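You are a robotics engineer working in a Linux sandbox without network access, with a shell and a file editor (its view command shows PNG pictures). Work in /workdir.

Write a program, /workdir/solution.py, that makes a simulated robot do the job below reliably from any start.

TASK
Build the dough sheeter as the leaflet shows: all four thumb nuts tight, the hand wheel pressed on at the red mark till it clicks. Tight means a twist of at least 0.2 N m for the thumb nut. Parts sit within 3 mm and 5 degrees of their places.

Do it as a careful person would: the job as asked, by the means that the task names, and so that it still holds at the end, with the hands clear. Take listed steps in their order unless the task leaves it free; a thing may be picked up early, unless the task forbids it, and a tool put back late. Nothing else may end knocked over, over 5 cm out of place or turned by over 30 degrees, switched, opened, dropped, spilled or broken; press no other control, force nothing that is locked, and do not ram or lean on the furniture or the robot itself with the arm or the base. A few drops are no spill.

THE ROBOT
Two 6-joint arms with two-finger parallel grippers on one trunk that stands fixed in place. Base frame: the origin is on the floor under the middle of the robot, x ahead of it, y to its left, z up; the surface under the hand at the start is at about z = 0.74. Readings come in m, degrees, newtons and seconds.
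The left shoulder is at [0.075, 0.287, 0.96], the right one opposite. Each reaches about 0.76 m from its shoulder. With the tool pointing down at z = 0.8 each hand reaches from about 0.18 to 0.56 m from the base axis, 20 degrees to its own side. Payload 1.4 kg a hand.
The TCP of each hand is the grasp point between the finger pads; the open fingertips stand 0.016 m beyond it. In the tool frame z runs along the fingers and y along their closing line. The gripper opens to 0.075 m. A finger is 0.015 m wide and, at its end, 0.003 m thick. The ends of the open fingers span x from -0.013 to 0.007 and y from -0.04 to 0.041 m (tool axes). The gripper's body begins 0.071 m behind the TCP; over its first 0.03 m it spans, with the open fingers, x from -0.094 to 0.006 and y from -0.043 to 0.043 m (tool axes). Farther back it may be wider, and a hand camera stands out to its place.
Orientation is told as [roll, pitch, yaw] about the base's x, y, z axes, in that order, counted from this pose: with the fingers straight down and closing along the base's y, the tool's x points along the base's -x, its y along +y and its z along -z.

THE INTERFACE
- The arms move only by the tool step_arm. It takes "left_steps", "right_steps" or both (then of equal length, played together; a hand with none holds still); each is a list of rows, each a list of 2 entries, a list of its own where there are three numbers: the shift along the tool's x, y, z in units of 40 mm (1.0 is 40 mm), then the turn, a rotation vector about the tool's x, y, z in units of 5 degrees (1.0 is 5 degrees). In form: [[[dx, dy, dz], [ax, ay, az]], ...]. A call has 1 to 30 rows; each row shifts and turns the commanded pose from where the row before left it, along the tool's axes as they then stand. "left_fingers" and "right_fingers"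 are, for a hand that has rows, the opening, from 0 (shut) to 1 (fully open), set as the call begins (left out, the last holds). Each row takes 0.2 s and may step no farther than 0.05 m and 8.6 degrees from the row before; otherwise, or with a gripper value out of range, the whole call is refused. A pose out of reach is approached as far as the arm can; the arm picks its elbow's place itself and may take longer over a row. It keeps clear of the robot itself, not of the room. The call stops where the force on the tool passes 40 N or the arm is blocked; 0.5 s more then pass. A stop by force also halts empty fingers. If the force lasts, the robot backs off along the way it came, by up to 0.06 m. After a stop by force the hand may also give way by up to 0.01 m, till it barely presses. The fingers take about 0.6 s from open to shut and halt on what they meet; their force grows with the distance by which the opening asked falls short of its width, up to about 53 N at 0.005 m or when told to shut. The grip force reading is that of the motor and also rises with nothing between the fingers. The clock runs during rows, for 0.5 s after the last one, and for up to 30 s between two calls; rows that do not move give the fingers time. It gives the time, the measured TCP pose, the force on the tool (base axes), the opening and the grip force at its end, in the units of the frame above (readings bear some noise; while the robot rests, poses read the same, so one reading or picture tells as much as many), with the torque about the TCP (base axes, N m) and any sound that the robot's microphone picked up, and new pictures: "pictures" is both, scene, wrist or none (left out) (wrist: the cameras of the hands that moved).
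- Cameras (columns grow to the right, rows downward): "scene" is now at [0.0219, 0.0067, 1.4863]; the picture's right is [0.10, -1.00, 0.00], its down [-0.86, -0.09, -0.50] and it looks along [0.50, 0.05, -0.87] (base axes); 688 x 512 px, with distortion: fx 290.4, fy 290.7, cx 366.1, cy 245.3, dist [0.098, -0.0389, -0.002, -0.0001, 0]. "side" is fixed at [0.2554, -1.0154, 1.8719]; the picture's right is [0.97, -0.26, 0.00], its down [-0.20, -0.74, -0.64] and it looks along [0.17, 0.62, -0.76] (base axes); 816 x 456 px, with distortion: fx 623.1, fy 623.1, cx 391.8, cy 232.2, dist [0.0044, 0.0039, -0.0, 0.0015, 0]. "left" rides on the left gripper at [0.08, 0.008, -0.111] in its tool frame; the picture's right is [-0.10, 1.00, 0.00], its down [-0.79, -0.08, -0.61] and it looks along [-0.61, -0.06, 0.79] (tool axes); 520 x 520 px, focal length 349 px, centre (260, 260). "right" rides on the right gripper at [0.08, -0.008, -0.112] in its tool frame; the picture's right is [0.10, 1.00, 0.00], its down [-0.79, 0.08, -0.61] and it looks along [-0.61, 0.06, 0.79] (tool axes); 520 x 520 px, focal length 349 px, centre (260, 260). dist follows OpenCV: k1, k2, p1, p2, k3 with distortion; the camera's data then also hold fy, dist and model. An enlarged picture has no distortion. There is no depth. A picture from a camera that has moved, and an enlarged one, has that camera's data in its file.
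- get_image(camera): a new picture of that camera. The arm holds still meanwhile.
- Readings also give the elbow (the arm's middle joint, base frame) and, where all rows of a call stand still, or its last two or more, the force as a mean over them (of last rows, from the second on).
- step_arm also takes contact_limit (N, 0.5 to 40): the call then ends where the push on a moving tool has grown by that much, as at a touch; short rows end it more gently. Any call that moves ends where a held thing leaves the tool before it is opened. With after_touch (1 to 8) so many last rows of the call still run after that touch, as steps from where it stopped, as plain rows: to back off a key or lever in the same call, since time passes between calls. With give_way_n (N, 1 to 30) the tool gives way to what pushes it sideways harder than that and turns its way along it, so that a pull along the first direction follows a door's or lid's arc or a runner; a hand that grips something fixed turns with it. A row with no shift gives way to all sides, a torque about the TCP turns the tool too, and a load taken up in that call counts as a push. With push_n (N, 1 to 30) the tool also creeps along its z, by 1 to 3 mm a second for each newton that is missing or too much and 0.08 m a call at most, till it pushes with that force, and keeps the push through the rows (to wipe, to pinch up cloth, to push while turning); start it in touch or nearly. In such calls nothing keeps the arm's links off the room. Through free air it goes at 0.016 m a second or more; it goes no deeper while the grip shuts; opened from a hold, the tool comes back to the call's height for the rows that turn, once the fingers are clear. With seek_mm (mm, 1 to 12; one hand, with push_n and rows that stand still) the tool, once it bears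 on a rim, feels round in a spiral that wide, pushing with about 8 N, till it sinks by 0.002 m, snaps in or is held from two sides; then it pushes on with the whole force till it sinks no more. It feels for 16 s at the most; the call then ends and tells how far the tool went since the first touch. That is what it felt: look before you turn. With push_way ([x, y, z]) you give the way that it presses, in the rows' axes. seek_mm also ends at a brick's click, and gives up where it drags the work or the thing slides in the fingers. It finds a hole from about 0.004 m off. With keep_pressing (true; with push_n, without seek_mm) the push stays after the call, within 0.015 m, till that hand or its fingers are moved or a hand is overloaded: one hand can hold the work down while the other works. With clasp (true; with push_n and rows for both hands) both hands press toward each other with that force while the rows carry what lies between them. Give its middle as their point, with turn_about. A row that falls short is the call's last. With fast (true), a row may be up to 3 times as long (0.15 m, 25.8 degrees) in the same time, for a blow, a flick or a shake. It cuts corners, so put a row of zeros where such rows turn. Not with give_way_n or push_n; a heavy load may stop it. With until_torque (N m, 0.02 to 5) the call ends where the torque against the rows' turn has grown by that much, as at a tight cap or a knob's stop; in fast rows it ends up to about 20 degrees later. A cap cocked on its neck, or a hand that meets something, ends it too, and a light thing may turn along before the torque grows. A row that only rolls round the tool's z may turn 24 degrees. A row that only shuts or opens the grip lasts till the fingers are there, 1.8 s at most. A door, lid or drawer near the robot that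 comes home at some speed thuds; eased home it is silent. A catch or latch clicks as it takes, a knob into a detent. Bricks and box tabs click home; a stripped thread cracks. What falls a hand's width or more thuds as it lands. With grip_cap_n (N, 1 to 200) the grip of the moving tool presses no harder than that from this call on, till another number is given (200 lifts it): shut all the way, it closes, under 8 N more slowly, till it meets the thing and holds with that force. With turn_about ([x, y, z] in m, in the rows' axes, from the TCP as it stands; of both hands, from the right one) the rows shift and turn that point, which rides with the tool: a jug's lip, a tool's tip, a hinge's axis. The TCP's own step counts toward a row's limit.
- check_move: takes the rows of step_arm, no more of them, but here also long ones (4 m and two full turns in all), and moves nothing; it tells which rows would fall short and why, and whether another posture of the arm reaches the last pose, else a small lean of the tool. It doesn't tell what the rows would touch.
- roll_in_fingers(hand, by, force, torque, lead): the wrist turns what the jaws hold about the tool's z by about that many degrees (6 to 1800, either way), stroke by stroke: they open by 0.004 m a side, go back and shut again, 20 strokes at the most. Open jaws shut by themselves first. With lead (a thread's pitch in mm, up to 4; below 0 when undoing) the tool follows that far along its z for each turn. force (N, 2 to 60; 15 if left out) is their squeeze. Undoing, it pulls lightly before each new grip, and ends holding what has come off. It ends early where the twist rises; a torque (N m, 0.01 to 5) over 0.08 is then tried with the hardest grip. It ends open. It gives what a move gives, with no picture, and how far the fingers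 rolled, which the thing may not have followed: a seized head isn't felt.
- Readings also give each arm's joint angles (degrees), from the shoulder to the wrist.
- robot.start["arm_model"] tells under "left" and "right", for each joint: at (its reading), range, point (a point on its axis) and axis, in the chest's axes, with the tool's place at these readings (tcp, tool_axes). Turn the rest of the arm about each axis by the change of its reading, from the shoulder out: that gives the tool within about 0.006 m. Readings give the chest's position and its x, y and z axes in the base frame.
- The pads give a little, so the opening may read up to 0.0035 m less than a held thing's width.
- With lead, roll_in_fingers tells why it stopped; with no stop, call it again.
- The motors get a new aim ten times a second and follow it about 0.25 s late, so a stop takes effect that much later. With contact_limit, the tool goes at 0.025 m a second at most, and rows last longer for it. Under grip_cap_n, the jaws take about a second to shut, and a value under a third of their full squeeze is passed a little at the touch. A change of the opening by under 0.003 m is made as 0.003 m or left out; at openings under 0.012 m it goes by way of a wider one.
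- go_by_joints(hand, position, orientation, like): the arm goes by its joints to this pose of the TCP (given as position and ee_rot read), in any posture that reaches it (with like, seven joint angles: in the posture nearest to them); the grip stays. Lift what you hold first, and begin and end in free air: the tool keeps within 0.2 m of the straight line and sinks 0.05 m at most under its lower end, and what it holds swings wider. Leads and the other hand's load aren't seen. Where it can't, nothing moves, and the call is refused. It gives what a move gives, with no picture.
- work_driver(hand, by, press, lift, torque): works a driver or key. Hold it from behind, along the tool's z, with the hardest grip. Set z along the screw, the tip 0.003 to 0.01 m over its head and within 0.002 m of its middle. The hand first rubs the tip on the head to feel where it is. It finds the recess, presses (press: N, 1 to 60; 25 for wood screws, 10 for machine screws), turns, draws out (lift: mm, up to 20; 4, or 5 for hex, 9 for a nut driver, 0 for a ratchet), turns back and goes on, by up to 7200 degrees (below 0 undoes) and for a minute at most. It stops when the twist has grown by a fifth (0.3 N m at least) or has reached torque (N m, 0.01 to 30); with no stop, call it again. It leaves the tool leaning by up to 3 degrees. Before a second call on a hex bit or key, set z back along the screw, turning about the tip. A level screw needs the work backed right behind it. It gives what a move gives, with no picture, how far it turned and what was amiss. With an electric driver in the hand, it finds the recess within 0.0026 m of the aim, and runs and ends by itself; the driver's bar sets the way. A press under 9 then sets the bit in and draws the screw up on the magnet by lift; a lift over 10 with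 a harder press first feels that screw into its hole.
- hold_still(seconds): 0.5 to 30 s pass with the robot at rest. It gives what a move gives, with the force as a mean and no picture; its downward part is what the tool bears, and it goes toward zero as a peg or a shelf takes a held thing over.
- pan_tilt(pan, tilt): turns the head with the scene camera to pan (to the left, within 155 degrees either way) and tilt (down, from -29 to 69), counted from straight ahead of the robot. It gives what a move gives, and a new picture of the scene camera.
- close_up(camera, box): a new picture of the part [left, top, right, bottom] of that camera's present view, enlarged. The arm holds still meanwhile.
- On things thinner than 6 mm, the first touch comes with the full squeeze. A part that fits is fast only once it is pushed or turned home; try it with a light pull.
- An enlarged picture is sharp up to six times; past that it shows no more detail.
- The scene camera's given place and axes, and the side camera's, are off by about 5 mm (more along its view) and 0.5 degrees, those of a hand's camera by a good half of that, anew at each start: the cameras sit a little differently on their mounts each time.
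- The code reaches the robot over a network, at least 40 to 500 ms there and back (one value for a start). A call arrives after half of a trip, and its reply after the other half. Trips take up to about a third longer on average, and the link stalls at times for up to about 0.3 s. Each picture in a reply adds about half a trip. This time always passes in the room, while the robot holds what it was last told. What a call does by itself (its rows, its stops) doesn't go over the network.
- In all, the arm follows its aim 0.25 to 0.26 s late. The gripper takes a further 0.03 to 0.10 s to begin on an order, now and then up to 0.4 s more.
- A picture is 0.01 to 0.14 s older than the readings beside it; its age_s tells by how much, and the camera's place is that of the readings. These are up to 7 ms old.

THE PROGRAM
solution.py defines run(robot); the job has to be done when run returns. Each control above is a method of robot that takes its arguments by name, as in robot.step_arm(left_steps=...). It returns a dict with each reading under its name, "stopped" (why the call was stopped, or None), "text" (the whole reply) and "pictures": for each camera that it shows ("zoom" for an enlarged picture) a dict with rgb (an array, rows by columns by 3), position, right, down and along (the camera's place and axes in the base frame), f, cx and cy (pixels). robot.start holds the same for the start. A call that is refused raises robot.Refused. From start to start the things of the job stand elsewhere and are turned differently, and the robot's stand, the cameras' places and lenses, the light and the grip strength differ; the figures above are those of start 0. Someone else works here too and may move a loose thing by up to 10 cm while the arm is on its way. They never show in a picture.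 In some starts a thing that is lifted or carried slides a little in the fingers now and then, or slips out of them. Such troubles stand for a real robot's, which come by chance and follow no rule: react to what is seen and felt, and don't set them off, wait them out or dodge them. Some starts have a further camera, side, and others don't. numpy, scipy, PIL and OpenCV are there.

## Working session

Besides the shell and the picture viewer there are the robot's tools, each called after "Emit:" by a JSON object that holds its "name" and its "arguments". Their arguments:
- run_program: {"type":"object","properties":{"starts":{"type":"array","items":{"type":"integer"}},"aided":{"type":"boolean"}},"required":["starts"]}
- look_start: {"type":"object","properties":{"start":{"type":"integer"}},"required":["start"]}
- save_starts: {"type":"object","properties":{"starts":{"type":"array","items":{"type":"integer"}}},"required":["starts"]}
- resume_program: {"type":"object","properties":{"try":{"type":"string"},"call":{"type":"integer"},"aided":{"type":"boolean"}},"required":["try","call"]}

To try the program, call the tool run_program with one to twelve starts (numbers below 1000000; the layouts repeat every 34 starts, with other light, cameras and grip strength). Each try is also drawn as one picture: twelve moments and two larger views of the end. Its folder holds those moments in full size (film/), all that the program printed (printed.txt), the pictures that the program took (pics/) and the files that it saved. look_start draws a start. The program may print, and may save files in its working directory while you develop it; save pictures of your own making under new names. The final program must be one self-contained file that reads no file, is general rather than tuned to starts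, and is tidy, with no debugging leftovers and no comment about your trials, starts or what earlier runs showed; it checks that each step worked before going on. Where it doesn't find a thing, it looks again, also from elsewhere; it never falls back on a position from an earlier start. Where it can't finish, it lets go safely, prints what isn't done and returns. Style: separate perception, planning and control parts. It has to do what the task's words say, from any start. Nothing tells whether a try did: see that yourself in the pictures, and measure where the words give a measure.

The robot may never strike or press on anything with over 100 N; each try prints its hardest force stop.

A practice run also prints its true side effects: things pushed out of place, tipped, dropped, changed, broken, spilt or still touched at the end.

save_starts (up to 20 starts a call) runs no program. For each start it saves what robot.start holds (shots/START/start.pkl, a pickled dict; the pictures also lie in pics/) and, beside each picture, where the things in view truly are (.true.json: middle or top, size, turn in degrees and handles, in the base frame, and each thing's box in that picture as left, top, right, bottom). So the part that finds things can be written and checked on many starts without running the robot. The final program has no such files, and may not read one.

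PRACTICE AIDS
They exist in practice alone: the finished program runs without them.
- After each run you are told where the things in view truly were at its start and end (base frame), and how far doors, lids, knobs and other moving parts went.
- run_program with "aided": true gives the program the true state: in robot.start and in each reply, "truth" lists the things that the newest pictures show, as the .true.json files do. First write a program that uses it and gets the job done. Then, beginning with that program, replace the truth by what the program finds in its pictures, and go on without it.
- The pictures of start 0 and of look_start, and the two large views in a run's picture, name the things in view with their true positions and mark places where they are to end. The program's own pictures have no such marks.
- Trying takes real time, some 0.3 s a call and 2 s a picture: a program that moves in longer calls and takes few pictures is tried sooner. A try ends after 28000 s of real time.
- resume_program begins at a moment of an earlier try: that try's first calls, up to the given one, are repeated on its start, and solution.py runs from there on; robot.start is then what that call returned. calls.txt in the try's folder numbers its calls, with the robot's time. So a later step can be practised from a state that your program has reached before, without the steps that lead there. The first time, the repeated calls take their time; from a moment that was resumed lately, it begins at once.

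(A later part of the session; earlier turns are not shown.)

```bash
cd /workdir; cat src/g_plan.py
```

```text
# ======================================================================================
# Planning: free space, grasps, and the way of a part to its seat
# ======================================================================================

class Terrain:
    """Height maps of what stands on the table, one for each of several margins."""

    CELL = 2 * MM
    CORNER, CELLS = np.array([-0.1, -0.9]), np.array([560, 930])
    MARGINS = np.array([0, 2, 4, 6, 10, 16]) * MM
    MARGIN_COSTS = np.array([4, 1.6, 0.7, 0.3, 0.1, 0])

    def __init__(self, parts):
        top = np.zeros(self.CELLS.prod(), np.float32)
        for part in parts:
            points = carry(part.pose, part.shape.skin)
            np.maximum.at(top, self.cells(points), points[:, 2].astype(np.float32))
        top, maps = top.reshape(self.CELLS), []
        for k in range(int(round(self.MARGINS[-1] / self.CELL)) + 1):
            if np.isclose(self.MARGINS, k * self.CELL).any():
                maps.append(top.ravel() + np.float32(k * self.CELL))
            top = cv2.dilate(top, cv2.getStructuringElement(cv2.MORPH_CROSS if k % 2 else cv2.MORPH_RECT, (3, 3)))
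        self.maps = np.array(maps)

    def cells(self, points):
        cell = np.clip(((points[..., :2] - self.CORNER) / self.CELL).astype(np.int32), 0, self.CELLS - 1)
        return cell[..., 0] * self.CELLS[1] + cell[..., 1]

    def lifts(self, points):
        """How far each set of points has to rise to keep each of the margins."""
        cells, heights = self.cells(points), points[..., 2].astype(np.float32)
        return np.stack([(top[cells] - heights).max(-1) for top in self.maps], -1)

    def hand_lifts(self, model, q, opening, load=None, sag=0.0):
        """The same for an arm at sets of joint angles, with its wrist lower by sag; only fingers and load may near the table."""
        chain, hand = model.chain(q), hand_points(model.hand, int(round(opening / MM)))
        local = hand if load is None else np.vstack([hand, load])
        points = local @ chain.tool[:, :3, :3].transpose(0, 2, 1) + chain.tool[:, None, :3, 3]
        elbow, knuckle, centre = (chain.pivots[:, k] for k in (2, 3, 4))
        links = np.stack([centre, (centre + knuckle) / 2] + [knuckle + k * (elbow - knuckle) for k in np.linspace(0, 0.7, 6)], 1)
        links = (links[:, :, None] + (LINK_RADIUS - self.MARGINS[-1]) * BALL[BALL[:, 2] < 0] - sag * UP).reshape(len(q), -1, 3)
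        under = np.maximum(self.maps[-1][self.cells(links)], TABLE_Z + self.MARGINS[-1])
        heights = points[:, :len(hand), 2] - TABLE_Z
        bulk = np.maximum((under - links[..., 2]).max(1), 2 * MM - heights[:, hand[:, 2] < -0.04].min(1))
        least = np.maximum(bulk[:, None] + self.MARGINS, -heights.min(1)[:, None])
        points[..., 2] -= sag * np.clip(local[:, 2] / WRIST_TO_TCP[2], 0, 1)
        return np.maximum(self.lifts(points), least)


def joint_path(waypoints, step):
    pieces = [np.linspace(a, b, max(1, int(np.ceil(np.abs(b - a).max() / step))), endpoint=False)
              for a, b in zip(waypoints, waypoints[1:])]
    return np.vstack(pieces + [waypoints[-1]])


def low_way(model, terrain, start, end, opening, load):
    """The joint angles along which a load gets nearest to end without rising, so that it cannot fall far."""
    tool = model.chain(joint_path([start, end], 1.5 * DEG)).tool
    heights = (load @ tool[:, 2, :3].T + tool[:, 2, 3]).min(0)
    if heights[-1] < heights[0] + 0.02:
        return [start]
    tool[:, 2, 3] -= heights - heights[0]
    q, room = model.joints_for(tool)
    blocked = (terrain.hand_lifts(model, q, opening, load)[:, -2] > 0) | (room < 0.1) | (np.linspace(0, 1, len(q)) > 0.8)
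    return [start, *q[1:max(np.argmax(blocked) - 2, 0)]]


def plan_route(model, terrain, start, end, opening, load=None):
    """Joint waypoints from start to end; the arm swings up about its shoulder as far as it takes to stay clear."""
    def raised(q, angle):
        return np.clip(q + angle * DEG * np.array([0, -1, 0, 1, 0, 0]), JOINT_LOW + 3 * DEG, JOINT_HIGH - 3 * DEG) if angle else q

    def margins(q):
        level = (terrain.hand_lifts(model, q, opening, load) <= 0).sum(1)
        return np.r_[-MM, Terrain.MARGINS][level]

    ends = np.array([start, end])
    at_ends, places = margins(ends), model.chain(ends).tool[:, :3, 3]
    best = np.inf, None
    for a, b in sorted(itertools.product((0, 3, 6, 10, 15, 22, 32), repeat=2), key=lambda pair: sum(pair) + max(pair)):
        waypoints = [start, raised(start, a), raised(end, b), end]
        q = joint_path(waypoints, 1.5 * DEG)
        tool = model.chain(q).tool
        away = np.linalg.norm(tool[:, None, :3, 3] - places, axis=2)
        wanted = np.minimum((at_ends + np.maximum(away - 0.015, 0) * 0.15).min(1), 10 * MM)
        kept = margins(q)
        short = (wanted - 1.9 * MM - kept).max() if (kept >= 0)[away.min(1) > 0.01].all() else np.inf
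        if load is not None:
            heights = (load @ tool[:, 2, :3].T + tool[:, 2, 3]).min(0) - TABLE_Z
            short = max(short, (np.minimum(min(heights[0], heights[-1]) - MM, 12 * MM) - heights).max())
        if short <= 0:
            return waypoints
        best = min(best, (short, waypoints), key=lambda result: result[0])
    return best[1]


# A grasp: the tool's pose in the part's frame, the width between the pads, a cost, and whether it is firm enough to mount by.
Grasp = collections.namedtuple('Grasp', 'pose width cost firm')
FINGER_GAP, RELEASE_GAP = 14 * MM, 7 * MM
TILTS, STEEP_TILTS = (-20, -10, 0, 10, 18, 25, 31, 36, 41), (-45, -30, -10, 10, 25, 36, 41, 45)
PAD = np.array([(x, 0, z) for z in range(-20, 17) for x in range(int(np.interp(z, (-20, 1, 16), (-34, -17, -4))), 9)]) * MM


def pinch(x, y, low, high, yaw, tilt):
    """The tool's pose with its lowest point at height low, and the middle of the pads' part below high over x, y (mm)."""
    rot = tool_turned(yaw * DEG, tilt * DEG)
    pad = PAD @ rot.T
    lowest = pad[:, 2].min()
    middle = pad[pad[:, 2] - lowest <= (high - low) * MM].mean(0)
    return frame((x * MM - middle[0], y * MM - middle[1], low * MM - lowest), rot)


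@functools.lru_cache(None)
def grasps_of(kind):
    found = []

    def add(places, low, high, width, yaws=(0, 180), tilts=TILTS, firm=True, lean=0):
        for (x, y, cost), yaw, tilt in itertools.product(places, yaws, tilts):
            pose = frame(rot=rot_x(lean * DEG)) @ pinch(x, y, low, high, yaw, tilt)
            hand = hand_points('left', round(min(width + FINGER_GAP / MM, FULL_OPENING / MM)))
            if SHAPES[kind].distance(carry(pose, hand[hand[:, 2] < 0])).min() > 3 * MM:
                found.append(Grasp(pose, width * MM, cost + 0.4 * (tilt / 30) ** 2 + 0.6 * (lean / 30) ** 2, firm))

    if kind == 'block':
        add([(-16, 0, 0), (16, 0, 0), (-27, 0, 0.8), (27, 0, 0.8)], 20, 36, 24)
        add([(-24, 0, 1.5), (24, 0, 1.5)], 25, 36, 32.2, (-90, 90), STEEP_TILTS, firm=False)
    elif kind in ('spacer', 'clamp'):
        add([(0, 0, 0), (-13, 0, 0.6), (13, 0, 0.6)], *((1.3, 8) if kind == 'spacer' else (3.5, 16)), 24)
    elif kind == 'board':
        add([(0, 0, 0), (-12, 0, 0.4), (12, 0, 0.4)], 1.3, 8, 58)
        for end in (-81, 81):
            add([(end, 0, 1), (end, -14, 1.5), (end, 14, 1.5)], 9.3, 18, 7.8, (-90, 90), STEEP_TILTS, firm=False)
    elif kind == 'guard':
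        add([(0, 0, 0), (-15, 0, 0.6), (15, 0, 0.6)], 8, 27, 15.8)
    elif kind in ROLLERS:
        for lean in (-20, -10, 0, 10, 20):
            add([(0, 0, 0), (-12, 0, 0.6), (12, 0, 0.6)], -9, 5, 40, tilts=(-15, 0, 12, 22, 30), lean=lean)
    elif kind == 'nut':
        add([(0, 0, 0)], 3.5, 14, 26.2, (0,))
    elif kind == 'wheel':
        add([(0, 0, 0)], 12.5, 25, 27, range(0, 360, 15), (-30, -20, -10, 0, 10, 20, 30, 38))
    return found


# Where the pads can bear on a part that lies askew: the closing axis, the width, and the middles' x, y and z (mm).
GRIP_SITES = {'block': [(1, 24, (-28, -17, 17, 28), (0,), (9, 18, 27)), (0, 32.2, (-24, 24), (-5, 0, 5), (30,)), (2, 36, (-17, 17), (-6, 6), (18,))],
              'spacer': [(1, 24, (-32, -15, 0, 15, 32), (0,), (1.5, 6.5)), (2, 8, (-35, -15, 0, 15, 35), (-6, 6), (4,))],
              'clamp': [(1, 24, (-32, -15, 0, 15, 32), (0,), (5, 11)), (2, 16, (-35, -15, 0, 15, 35), (-6, 6), (8,))],
              'board': [(1, 58, (-40, 0, 40), (0,), (1.5, 6.5)), (0, 7.8, (-81, 81), (-20, 0, 20), (13.5,)), (2, 8, (0,), (-22, 22), (4,))],
              'guard': [(1, 15.8, (-25, 0, 25), (0,), (14, 21)), (2, 3.8, (-60, 0, 60), (-35, 35), (2,))],
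              'nut': [(1, 26.2, (0,), (0,), (6, 9, 12))],
              'plain': [(1, 40, (-60, -30, 30, 60), (0,), (-3,))], 'drive': [(1, 40, (-60, -30, 30, 60), (0,), (-3,))],
              'wheel': [(0, 11.5, (-44.2,), (0,), (1.5, 5))]}
PAD_MIDDLE = np.array([2, 0, 11]) * MM


@functools.lru_cache(None)
def all_round_grasps(kind):
    """Grasps from all sides, for turning a part over or freeing it."""
    found, shape, copies = [], SHAPES[kind], SPOKES if kind == 'wheel' else [np.eye(4)]
    for axis, width, *places in GRIP_SITES[kind]:
        hand = hand_points('left', round(min(width + FINGER_GAP / MM, FULL_OPENING / MM)))
        hand = hand[hand[:, 2] > -0.06]
        for place, sign, angle in itertools.product(itertools.product(*places), (-1, 1), range(0, 360, 6)):
            rot = turn_between(np.eye(3)[1], np.eye(3)[axis]) @ rot_y(angle * DEG) @ rot_z((sign - 1) * 90 * DEG)
            poses = copies @ frame(np.array(place) * MM, rot) @ frame(-PAD_MIDDLE)
            if min((shape.distance(carry(pose, hand)) - 1.5 * MM * (hand[:, 2] < 0)).min() for pose in poses) > 1.5 * MM:
                found += [Grasp(pose, width * MM, 1 + np.linalg.norm(np.array(place) * MM - shape.middle) / 0.06, False) for pose in poses]
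    return found


def way_out(poses):
    """The most upward direction in which open fingers at these poses slide off what lies between them."""
    return unit(UP - poses[..., 2:3, 1] * poses[..., :3, 1])


# A seat: the poses on the base that a part may end in, the way (base axes) to where it waits before it goes in,
# how far above the seat it may be let go, to slide down the studs, and by which angles it may lean then.
Seat = collections.namedtuple('Seat', 'name kind poses entry drop leans')
THREAD_LENGTH, THREAD_PITCH = 8 * MM, 1.25 * MM
ON_STUDS = ('block', 'spacer', 'clamp', 'guard')
BEARING_EDGE = {'board': 13 * MM, 'guard': 40 * MM}


def seat(name, kind, at, yaw, alike, entry, drop=0, leans=(0,)):
    pose = frame(np.array(at) * MM, rot_z(yaw * DEG))
    return Seat(name, kind, np.array([pose @ other for other in alike]), np.array(entry) * MM, drop * MM, np.array(leans))


def seated_pose(base, seat, part):
    """The pose of the seat that a part has, if it is in that seat."""
    pairs = itertools.product(base.pose @ seat.poses, part.pose @ ALIKE[part.kind])
    return next((a for a, b in pairs if np.abs(a - b)[:3, 3].max() < 3.5 * MM and np.abs(a - b)[:3, :3].max() < 0.1), None)


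def pose_below(base, seat, part):
    """The pose of the seat that a part can slide into, if it has jammed on the studs above it."""
    for pose in base.pose @ seat.poses if seat.kind in ON_STUDS else ():
        miss = part.pose - pose
        if np.abs(miss[:2, 3]).max() < 6 * MM and np.abs(miss[:3, :3]).max() < 0.25 and -3 * MM < miss[2, 3] < seat.entry[2] - 12 * MM:
            return pose
    return None


def leaflet_steps():
    """The seats in the leaflet's order; the red mark lies on the base's -y side."""
    either = spins(2, (0, 180))
    rolled = spins(0, range(-40, 41, 10))

    def on_studs(name, kind, height, drop):
        return [seat(f'{name} {where}', kind, (0, side * STUD_Y, height), 0, either, (0, 0, STUD_TOP + 9 - height), drop)
                for side, where in ((1, 'away from the red mark'), (-1, 'at the red mark'))]

    upright = [frame(rot=rot_x(90 * DEG)) @ spin for spin in spins(2, range(-90, 270, 15))]
    return [*on_studs('lower bearing block', 'block', 12, 40),
            seat('plain roller', 'plain', (0, 0, 40), -90, [a @ b for a in either for b in rolled], (0, 0, 106)),
            *[seat(f'{where} dough board', 'board', (side * POST_X, 0, POST_TOP), 90, either, (0, 0, 24), 2, range(-24, 25, 3))
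              for side, where in ((1, 'far'), (-1, 'near'))],
            *on_studs('gap spacer', 'spacer', 48, 32), *on_studs('upper bearing block', 'block', 56, 8),
            seat('drive roller', 'drive', (0, 0, 84), -90, rolled, (0, 0, 62)),
            *on_studs('clamp bar', 'clamp', 92, 14),
            seat('roller guard', 'guard', (0, 0, 108), 90, either, (0, 0, 30), 0, range(-12, 13, 2)),
            *[seat(f'thumb nut {k + 1}', 'nut', (a * STUD_X, b * STUD_Y, 120), 0, spins(2, range(0, 360, 15)), (0, 0, 18), 2)
              for k, (a, b) in enumerate(((1, 1), (-1, -1), (1, -1), (-1, 1)))],
            seat('hand wheel', 'wheel', (0, -130, 84), 0, upright, (0, -32, 0))]


# One leg of a part's way: a hand takes it by a grasp and brings it to goal, its seat or else a spot on the table.
Leg = collections.namedtuple('Leg', 'cost hand grasp lying goal drop final')
LIFT, ROOM, SAFE_INLAND = 35 * MM, 0.12, 0.13


class Planner:
    """Chooses hands and grasps for bringing one part to its seat, straight or by way of a free spot on the table."""

    def __init__(self, world, models, part, without=(), grasps=None):
        self.world, self.models, self.part = world, models, part
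        self.terrain = Terrain([other for other in world.standing(but=part) if other not in without])
        self.grasps = grasps or grasps_of(part.kind) + (all_round_grasps(part.kind) if part.state == 'loose' and part.askew else [])
        self.poses = np.array([grasp.pose for grasp in self.grasps])
        self.widths = np.array([grasp.width for grasp in self.grasps])
        self.costs = np.array([grasp.cost for grasp in self.grasps])

    def reach_costs(self, hand, poses, *shifts, least=ROOM, sway=0.0):
        """What it costs to reach the poses, also shifted; sway is the cost of an arm that is stretched all the way."""
        joints, rooms = zip(*(self.models[hand].joints_for(poses + frame(shift) - np.eye(4)) for shift in ((0, 0, 0),) + shifts))
        room = np.minimum(np.minimum.reduce(rooms), 1)
        costs = 2 * (1 - room) ** 3 + 0.25 * (1 / np.maximum(room, ROOM) - 1) + sway * unsteadiness(joints[0])
        return np.where(room > least, costs, np.inf)

    def crowd_costs(self, hand, poses, openings, drop=0.0, sag=0.0):
        """What it costs to have the hand so near to other things, and how far above the poses it had best stop."""
        costs, drops = np.full(len(poses), np.inf), np.zeros(len(poses))
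        q = self.models[hand].joints_for(poses)[0]
        openings = np.minimum(openings, FULL_OPENING)
        for opening in np.unique(openings):
            for rows in np.array_split(np.flatnonzero(openings == opening), len(poses) // 200 + 1):
                if len(rows):
< truncated lines 261-329 >
...(len(ALIKE[kind]) // 4, 1)]
        poses = all_of(np.array([pose for _, pose in tipped]), alike)
        tools, hand = poses[:, None] @ self.poses, hand_points('left', 50)
        hand = hand[(np.abs(hand[:, 1]) < 26 * MM) & (hand[:, 1] > 20 * MM) | (hand[:, 0] > 0.06)]
        heights = tools[..., 2, :3].astype(np.float32) @ hand.T.astype(np.float32) + tools[..., 2, 3:].astype(np.float32)
        body = heights[..., hand[:, 2] < -0.04].min(-1)
        costs = np.where((heights.min(-1) > 0.3 * MM) & (body > 4 * MM) & (np.abs(tools[..., 2, 1]) < 0.18), 0.008 / np.maximum(body, MM), np.inf)
        costs += 0.08 * np.repeat([tip for tip, _ in tipped], len(alike))[:, None]
        return costs.min(0), poses[costs.argmin(0)]

    def spot_costs(self, spots, usable, lays, count=10):
        """Rough costs of each spot with the best few grasps of each hand: (hand, grasp number, tool poses, costs)."""
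        options = []
        for hand, costs in usable.items():
            costs = costs + lays[0]
            for g in np.argsort(costs)[:min(count, np.isfinite(costs).sum())]:
                poses = spots @ (lays[1][g] @ self.poses[g])
                options.append((hand, g, poses, self.reach_costs(hand, poses, LIFT * UP) + costs[g]))
        return options

    def refine(self, options, rows):
        """The best of the options at some of the spots, now with regard to the things around them."""
        costs = np.array([option[3][rows] for option in options])
        for row, (hand, g, poses, _) in zip(costs, options):
            open_ = np.isfinite(row)
            row[open_] += self.crowd_costs(hand, poses[rows][open_], np.full(open_.sum(), self.widths[g] + FINGER_GAP))[0]
        return costs.min(0), costs.argmin(0)

    def by_way_of_table(self, picks, onward, rot, shun=None):
        """The leg that lays the part, on the face that rot gives, on the spot from which it goes on best."""
        spots, way = self.free_spots()
        way += 1.5 * np.linalg.norm(spots[:, :2, 3] - self.part.at[:2], axis=1)
        if shun is not None:
            away = np.linalg.norm(spots[:, None, :2, 3] - shun[:, :2], axis=2).min(1) > 0.11 + self.part.shape.high[0]
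            spots, way = spots[away], way[away]
        lays = self.lays(rot, self.tips(rot) if self.part.askew else (0,))
        first = self.spot_costs(spots, {hand: pick[0] for hand, pick in picks.items()}, lays)
        second = self.spot_costs(spots, onward, self.lays(rot))
        if not first or not second:
            return None
        rough = np.min([option[3] for option in first], 0) + np.min([option[3] for option in second], 0)
        order = np.argsort(rough + way)[:np.isfinite(rough).sum()]
        rows = np.r_[order[:40], thinned(order[40:], 120)].astype(int)
        if not len(rows):
            return None
        (there, choice), (further, _) = self.refine(first, rows), self.refine(second, rows)
        costs = there + further + way[rows]
        best = np.argmin(costs)
        hand, g = first[choice[best]][:2]
        return Leg(costs[best] + 2, hand, self.grasps[g], picks[hand][1][g], spots[rows[best]] @ lays[1][g], 0, False)

    def resting_place(self, hand):
        """A pose on a free spot in which a hand can lay the part down by the planner's only grasp, or None."""
        held = {hand: (np.zeros(1), [self.part.pose])}
        legs = (self.by_way_of_table(held, {hand: np.zeros(1)}, rot) for _, rot in FACES[self.part.kind])
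        return next((leg.goal for leg in legs if leg), None)

    def easing_leg(self, goal):
        """The leg for a part that is on the studs above goal already; it is let go where it is taken."""
        legs = []
        for hand in SIDE:
            costs, lying = self.picks(hand, self.part.pose)
            g = np.argmin(costs)
            legs.append(Leg(costs[g], hand, self.grasps[g], lying[g], goal, max(self.part.at[2] - goal[2, 3], 0), True))
        return cheapest(legs)

    def next_leg(self, seat, shun=None):
        """The first leg of the best way to the seat, or None where no hand can take the part.

        With shun, the leg only takes the part well away from these points.
        """
        picks = {hand: self.picks(hand, self.part.pose) for hand in SIDE}
        mounts = {hand: self.mounts(hand, seat) for hand in SIDE}
        legs = []
        for hand in SIDE if shun is None else ():
            (take, lying), (put, goals, drops) = picks[hand], mounts[hand]
            g = np.argmin(take + put)
            legs.append(Leg(take[g] + put[g], hand, self.grasps[g], lying[g], goals[g], drops[g], True))
        onward = {hand: mount[0] + self.costs for hand, mount in mounts.items()}
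        least = min(costs.min() for costs in onward.values()) + min(pick[0].min() for pick in picks.values())
        if cheapest(legs) is None or cheapest(legs).cost > least + 2.5 and self.part.kind not in ROLLERS:
            legs.append(self.by_way_of_table(picks, onward, np.eye(3), shun))
        faces, turns = FACES[self.part.kind], nearest_rest(self.part.kind, self.part.pose)[0]
        for count in range(1, turns + 1):
            if cheapest(legs) is None:
                nearer = np.min([self.lays(rot, self.tips(rot))[0] for less, rot in faces if less < count], 0) + self.costs
                legs += [self.by_way_of_table(picks, dict.fromkeys(SIDE, nearer), rot, shun) for same, rot in faces if same == count]
        return cheapest(legs)


def cheapest(plans, limit=np.inf):
    return min((plan for plan in plans if plan and plan.cost < limit), key=lambda plan: plan.cost, default=None)


Glance = collections.namedtuple('Glance', 'cost hand joints')


def plan_glance(world, arms, point, height, eyes):
    """A posture, with the fingers above height, from which a hand's camera sees a point from another side than the eyes."""
    terrain, glances = Terrain(world.standing()), []
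    rots = np.array([tool_turned(yaw * DEG, tilt * DEG) for yaw in range(0, 360, 20) for tilt in (-20, 0, 20, 40)])
    poses = np.vstack([frames(point - rots @ (0, 0, 1) * (height + more - point[2]) / -rots[:, 2:, 2], rots) for more in (0, 0.04, 0.08)])
    for hand, arm in arms.items():
        q, room = arm.model.joints_for(poses)
        rows = np.flatnonzero(room > 0.3)
        for k in rows[terrain.hand_lifts(arm.model, q[rows], FULL_OPENING)[:, -1] <= 0] if len(rows) else ():
            eye, ball = (poses[k] @ arm.eye.mount)[:3, 3], point + 15 * MM * BALL[::4] * (1, 1, 0.3)
            hidden = np.any([part.shape.hides(carry(inverse(part.pose), eye), carry(inverse(part.pose), ball)) for part in world.standing()], 0)
            alike = max(unit(eye - point) @ unit(other - point) for other in eyes)
            cost = 4 * hidden.mean() + 8 * max(alike - 0.75, 0) + 8 * np.linalg.norm(eye - point) + 1 - min(room[k], 1) + 0.7 * (not arm.calibrated)
            glances.append(Glance(cost, hand, q[k]))
    return cheapest(glances)


# A stroke for screwing: the hand, the tool's pose on the nut at its start, the angle by which it then turns clockwise,
# and the angle per row at which the open fingers go back without brushing the nut.
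Stroke = collections.namedtuple('Stroke', 'cost hand start angle step')
NUT_OPENING, NUT_PINCH = 41 * MM, 24.4 * MM


def plan_stroke(planner, top, preferred):
    """The longest easy stroke with which a hand can turn the planner's nut down its stud, from the point top."""
    step, strokes = 10, []
    yaws = spins(2, range(0, -360, -step))
    for hand, grasp in itertools.product(SIDE, planner.grasps):
        poses = frame(top - THREAD_LENGTH * UP) @ yaws @ grasp.pose
        costs = planner.reach_costs(hand, poses, (THREAD_LENGTH + 0.015) * UP, sway=2)
        rows = np.flatnonzero(np.isfinite(costs))
        costs[rows] += planner.crowd_costs(hand, poses[rows], np.full(len(rows), NUT_OPENING))[0]
        costs, back = np.tile(costs, 2), 20 * DEG / max(1, np.arccos(-grasp.pose[2, 2]) / (14 * DEG))
        for first, count in itertools.product(rows, range(4, 21, 2)):
            cost = costs[first:first + count + 1].max() + grasp.cost + 150 / (count * step) + 0.3 * (hand != preferred)
            strokes.append(Stroke(cost, hand, yaws[first] @ grasp.pose, count * step * DEG, back))
    return cheapest(strokes)


# A pull: the shut fingers are set down behind an edge of a part or on its top, with the tool at start, pressed down
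# with a force and drawn along way; the part is then expected at goal.
Pull = collections.namedtuple('Pull', 'cost hand start press way goal')
PULL_STEP, PULL_STEPS = 10 * MM, 10
HOOK_PRESS, TOP_PRESS, SAG_PER_NEWTON = 3, 8, 4.5 * MM
SMALL_PARTS = ('block', 'spacer', 'clamp', 'nut', 'wheel')


def catches_on(planner, hand):
    """The ways in which the shut fingers can catch the planner's part: cost, tool pose, press, direction, point caught."""
    part, own = planner.part, Terrain([planner.part])
    skin = carry(part.pose, part.shape.sparse_skin)
    low, high = skin[:, :2].min(0) - 0.025, skin[:, :2].max(0) + 0.025
    tips = np.array([(x, y, TABLE_Z) for x in np.arange(low[0], high[0], 4 * MM) for y in np.arange(low[1], high[1], 4 * MM)])
    tips = thinned(tips[own.maps[-1][own.cells(tips)] > TABLE_Z], 1000)
    tops = own.maps[0][own.cells(tips[:, None] + 6 * MM * BALL)]
    fingers = hand_points(hand, 0)[hand_points(hand, 0)[:, 2] > -0.03]
    outward = np.arctan2(*(part.at - arm_root(hand))[1::-1])
    for out, roll in itertools.product((15, 35, 44, 50, 54), (-95, 95)):
        rot = rot_z(outward) @ rot_y(-out * DEG) @ rot_z(roll * DEG) @ TOOL_DOWN
        points = fingers @ rot.T
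        tip = points[points[:, 2] < points[:, 2].min() + 1.5 * MM].mean(0)
        points = tips[:, None] + points - tip
        rest = np.maximum(np.maximum(own.lifts(points), planner.terrain.lifts(points))[:, 1] - Terrain.MARGINS[1], 0)
        points[..., 2] += rest[:, None]
        poses = frames(tips - tip + rest[:, None] * UP, rot)
        costs = 0.3 * planner.reach_costs(hand, poses, least=0)
        on_top = (np.abs(tops - TABLE_Z - rest[:, None]).max(1) < MM) & (out <= 50)
        for turn in range(-180, 180, 30) if out < 20 else range(-45, 46, 15):
            way, across = rot_z(outward + np.pi + turn * DEG)[:, :2].T
            moved = [points + 0.01 * way + side * across for side in (0, -5 * MM, 5 * MM)]
            bites = [own.maps[0][own.cells(p)] - p[..., 2] for p in moved]
            hooked = np.min([bite.max(1) for bite in bites], 0) > 3.5 * MM
            for k in np.flatnonzero(np.isfinite(costs) & hooked):
                yield costs[k] + 0.2 * abs(np.sin(turn * DEG)), poses[k], HOOK_PRESS, way, moved[0][k][bites[0][k] > MM].mean(0)
            for k in np.flatnonzero(np.isfinite(costs) & on_top & ~hooked & (turn == 0)):
                yield costs[k] + 1.5, poses[k], TOP_PRESS, way, tips[k]


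def trailing(part, ways, catches):
    """The poses that a part takes step by step when it is drawn along the table by each of these points."""
    skin = carry(part.pose, part.shape.sparse_skin)
    centre = skin.mean(0)
    spread = np.linalg.norm((skin - centre)[:, :2], axis=1).mean() ** 2
    places, yaws, poses = np.tile(centre, (len(ways), 1)), np.zeros(len(ways)), []
    for _ in range(PULL_STEPS):
        levers = np.cross(UP, np.einsum('nij,nj->ni', turns_about(2, yaws), catches - centre))
        offside = (levers * ways).sum(1)
        turns = PULL_STEP * (offside - np.clip(offside, -3 * MM, 3 * MM)) / (spread + (levers ** 2).sum(1))
        places, yaws = places + PULL_STEP * ways - turns[:, None] * levers, yaws + turns
        poses.append(frames(places, turns_about(2, yaws)) @ shifted(part.pose, -centre))
    return np.stack(poses, 1)


def plan_pull(planner):
    """The pull that best brings the planner's part to where a hand can take it."""
    part, terrain, pulls = planner.part, planner.terrain, []
    skin = thinned(part.shape.sparse_skin, 120)

    def crowding(poses):
        points = skin @ np.swapaxes(poses[..., :3, :3], -1, -2) + poses[..., None, :3, 3]
        return (terrain.lifts(points) > 0).mean(-1)

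    for hand in SIDE:
        catches = thinned(np.array(list(catches_on(planner, hand)), object), 400)
        if not len(catches):
            continue
        ease, starts, presses, ways, points = (np.array(list(column)) for column in catches.T)
        goals = trailing(part, ways, points)
        turned = np.abs(np.arctan2(*np.moveaxis((goals @ inverse(part.pose))[..., 1::-1, 0], -1, 0)))
        crowd = crowding(goals)
        blocked = np.logical_or.accumulate((crowd > max(crowding(part.pose), 0.5)) | (turned > 50 * DEG), 1)
        k, n = np.nonzero(~blocked & (np.arange(PULL_STEPS) > 0))
        room = np.max([model.joints_for(goals[k, n, None] @ thinned(planner.poses, 40))[1].max(1) for model in planner.models.values()], 0)
        costs = ease[k] - np.minimum(room, 1.2) + 1.5 * crowd[k, n] + 0.06 * n + 0.5 * turned[k, n]
        order = np.argsort(costs)
        for best in np.r_[order[:25], thinned(order[25:len(order) // 2], 45)].astype(int):
            way = ways[k[best]] * PULL_STEP * (n[best] + 1)
            path = np.array([shifted(starts[k[best]], share * way + 3 * MM * UP) for share in np.linspace(0, 1, 5)])
            cost = planner.reach_costs(hand, path[-1:], least=0)[0]
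            if np.isfinite(cost):
                cost = costs[best] + 0.5 * planner.crowd_costs(hand, path, np.zeros(len(path)), sag=SAG_PER_NEWTON * presses[k[best]])[0].max()
            if np.isfinite(cost):
                cost += 0.4 * min(7, *(planner.picks(other, goals[k[best], n[best]])[0].min() for other in SIDE))
            pulls.append(Pull(cost, hand, starts[k[best]], int(presses[k[best]]), way, goals[k[best], n[best]]))
    return cheapest(pulls)


def plan_clearing(world, models, part, seat, cost):
    """A loose part that keeps another one from its seat, and a leg that takes it away; cost is that of pulling the other."""
    loose = [other for other in world.standing(but=part) if other.state == 'loose' and other.kind in SMALL_PARTS]
    loose.sort(key=lambda other: np.linalg.norm(other.at - part.at))
    for without in [[other] for other in loose[:3]] + [loose] * bool(loose):
        planner = Planner(world, models, part, without)
        leg = planner.next_leg(seat)
        if leg:
            lane = np.array([part.at, leg.goal[:3, 3]][:2 - leg.final])
        elif cheapest([plan_pull(planner)], cost - 2):
            lane = np.linspace(part.at, min(map(arm_root, SIDE), key=lambda root: np.linalg.norm(root - part.at)), 12)[:6]
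        else:
            continue
        distances = [np.linalg.norm((lane - other.at)[:, :2], axis=1).min() for other in without]
        other = without[np.argmin(distances)]
        if min(distances) < 0.11 + other.shape.high[0]:
            move = Planner(world, models, other).next_leg(next(seat for seat in leaflet_steps() if seat.kind == other.kind), lane)
            if move:
                return other, move
    return None
```

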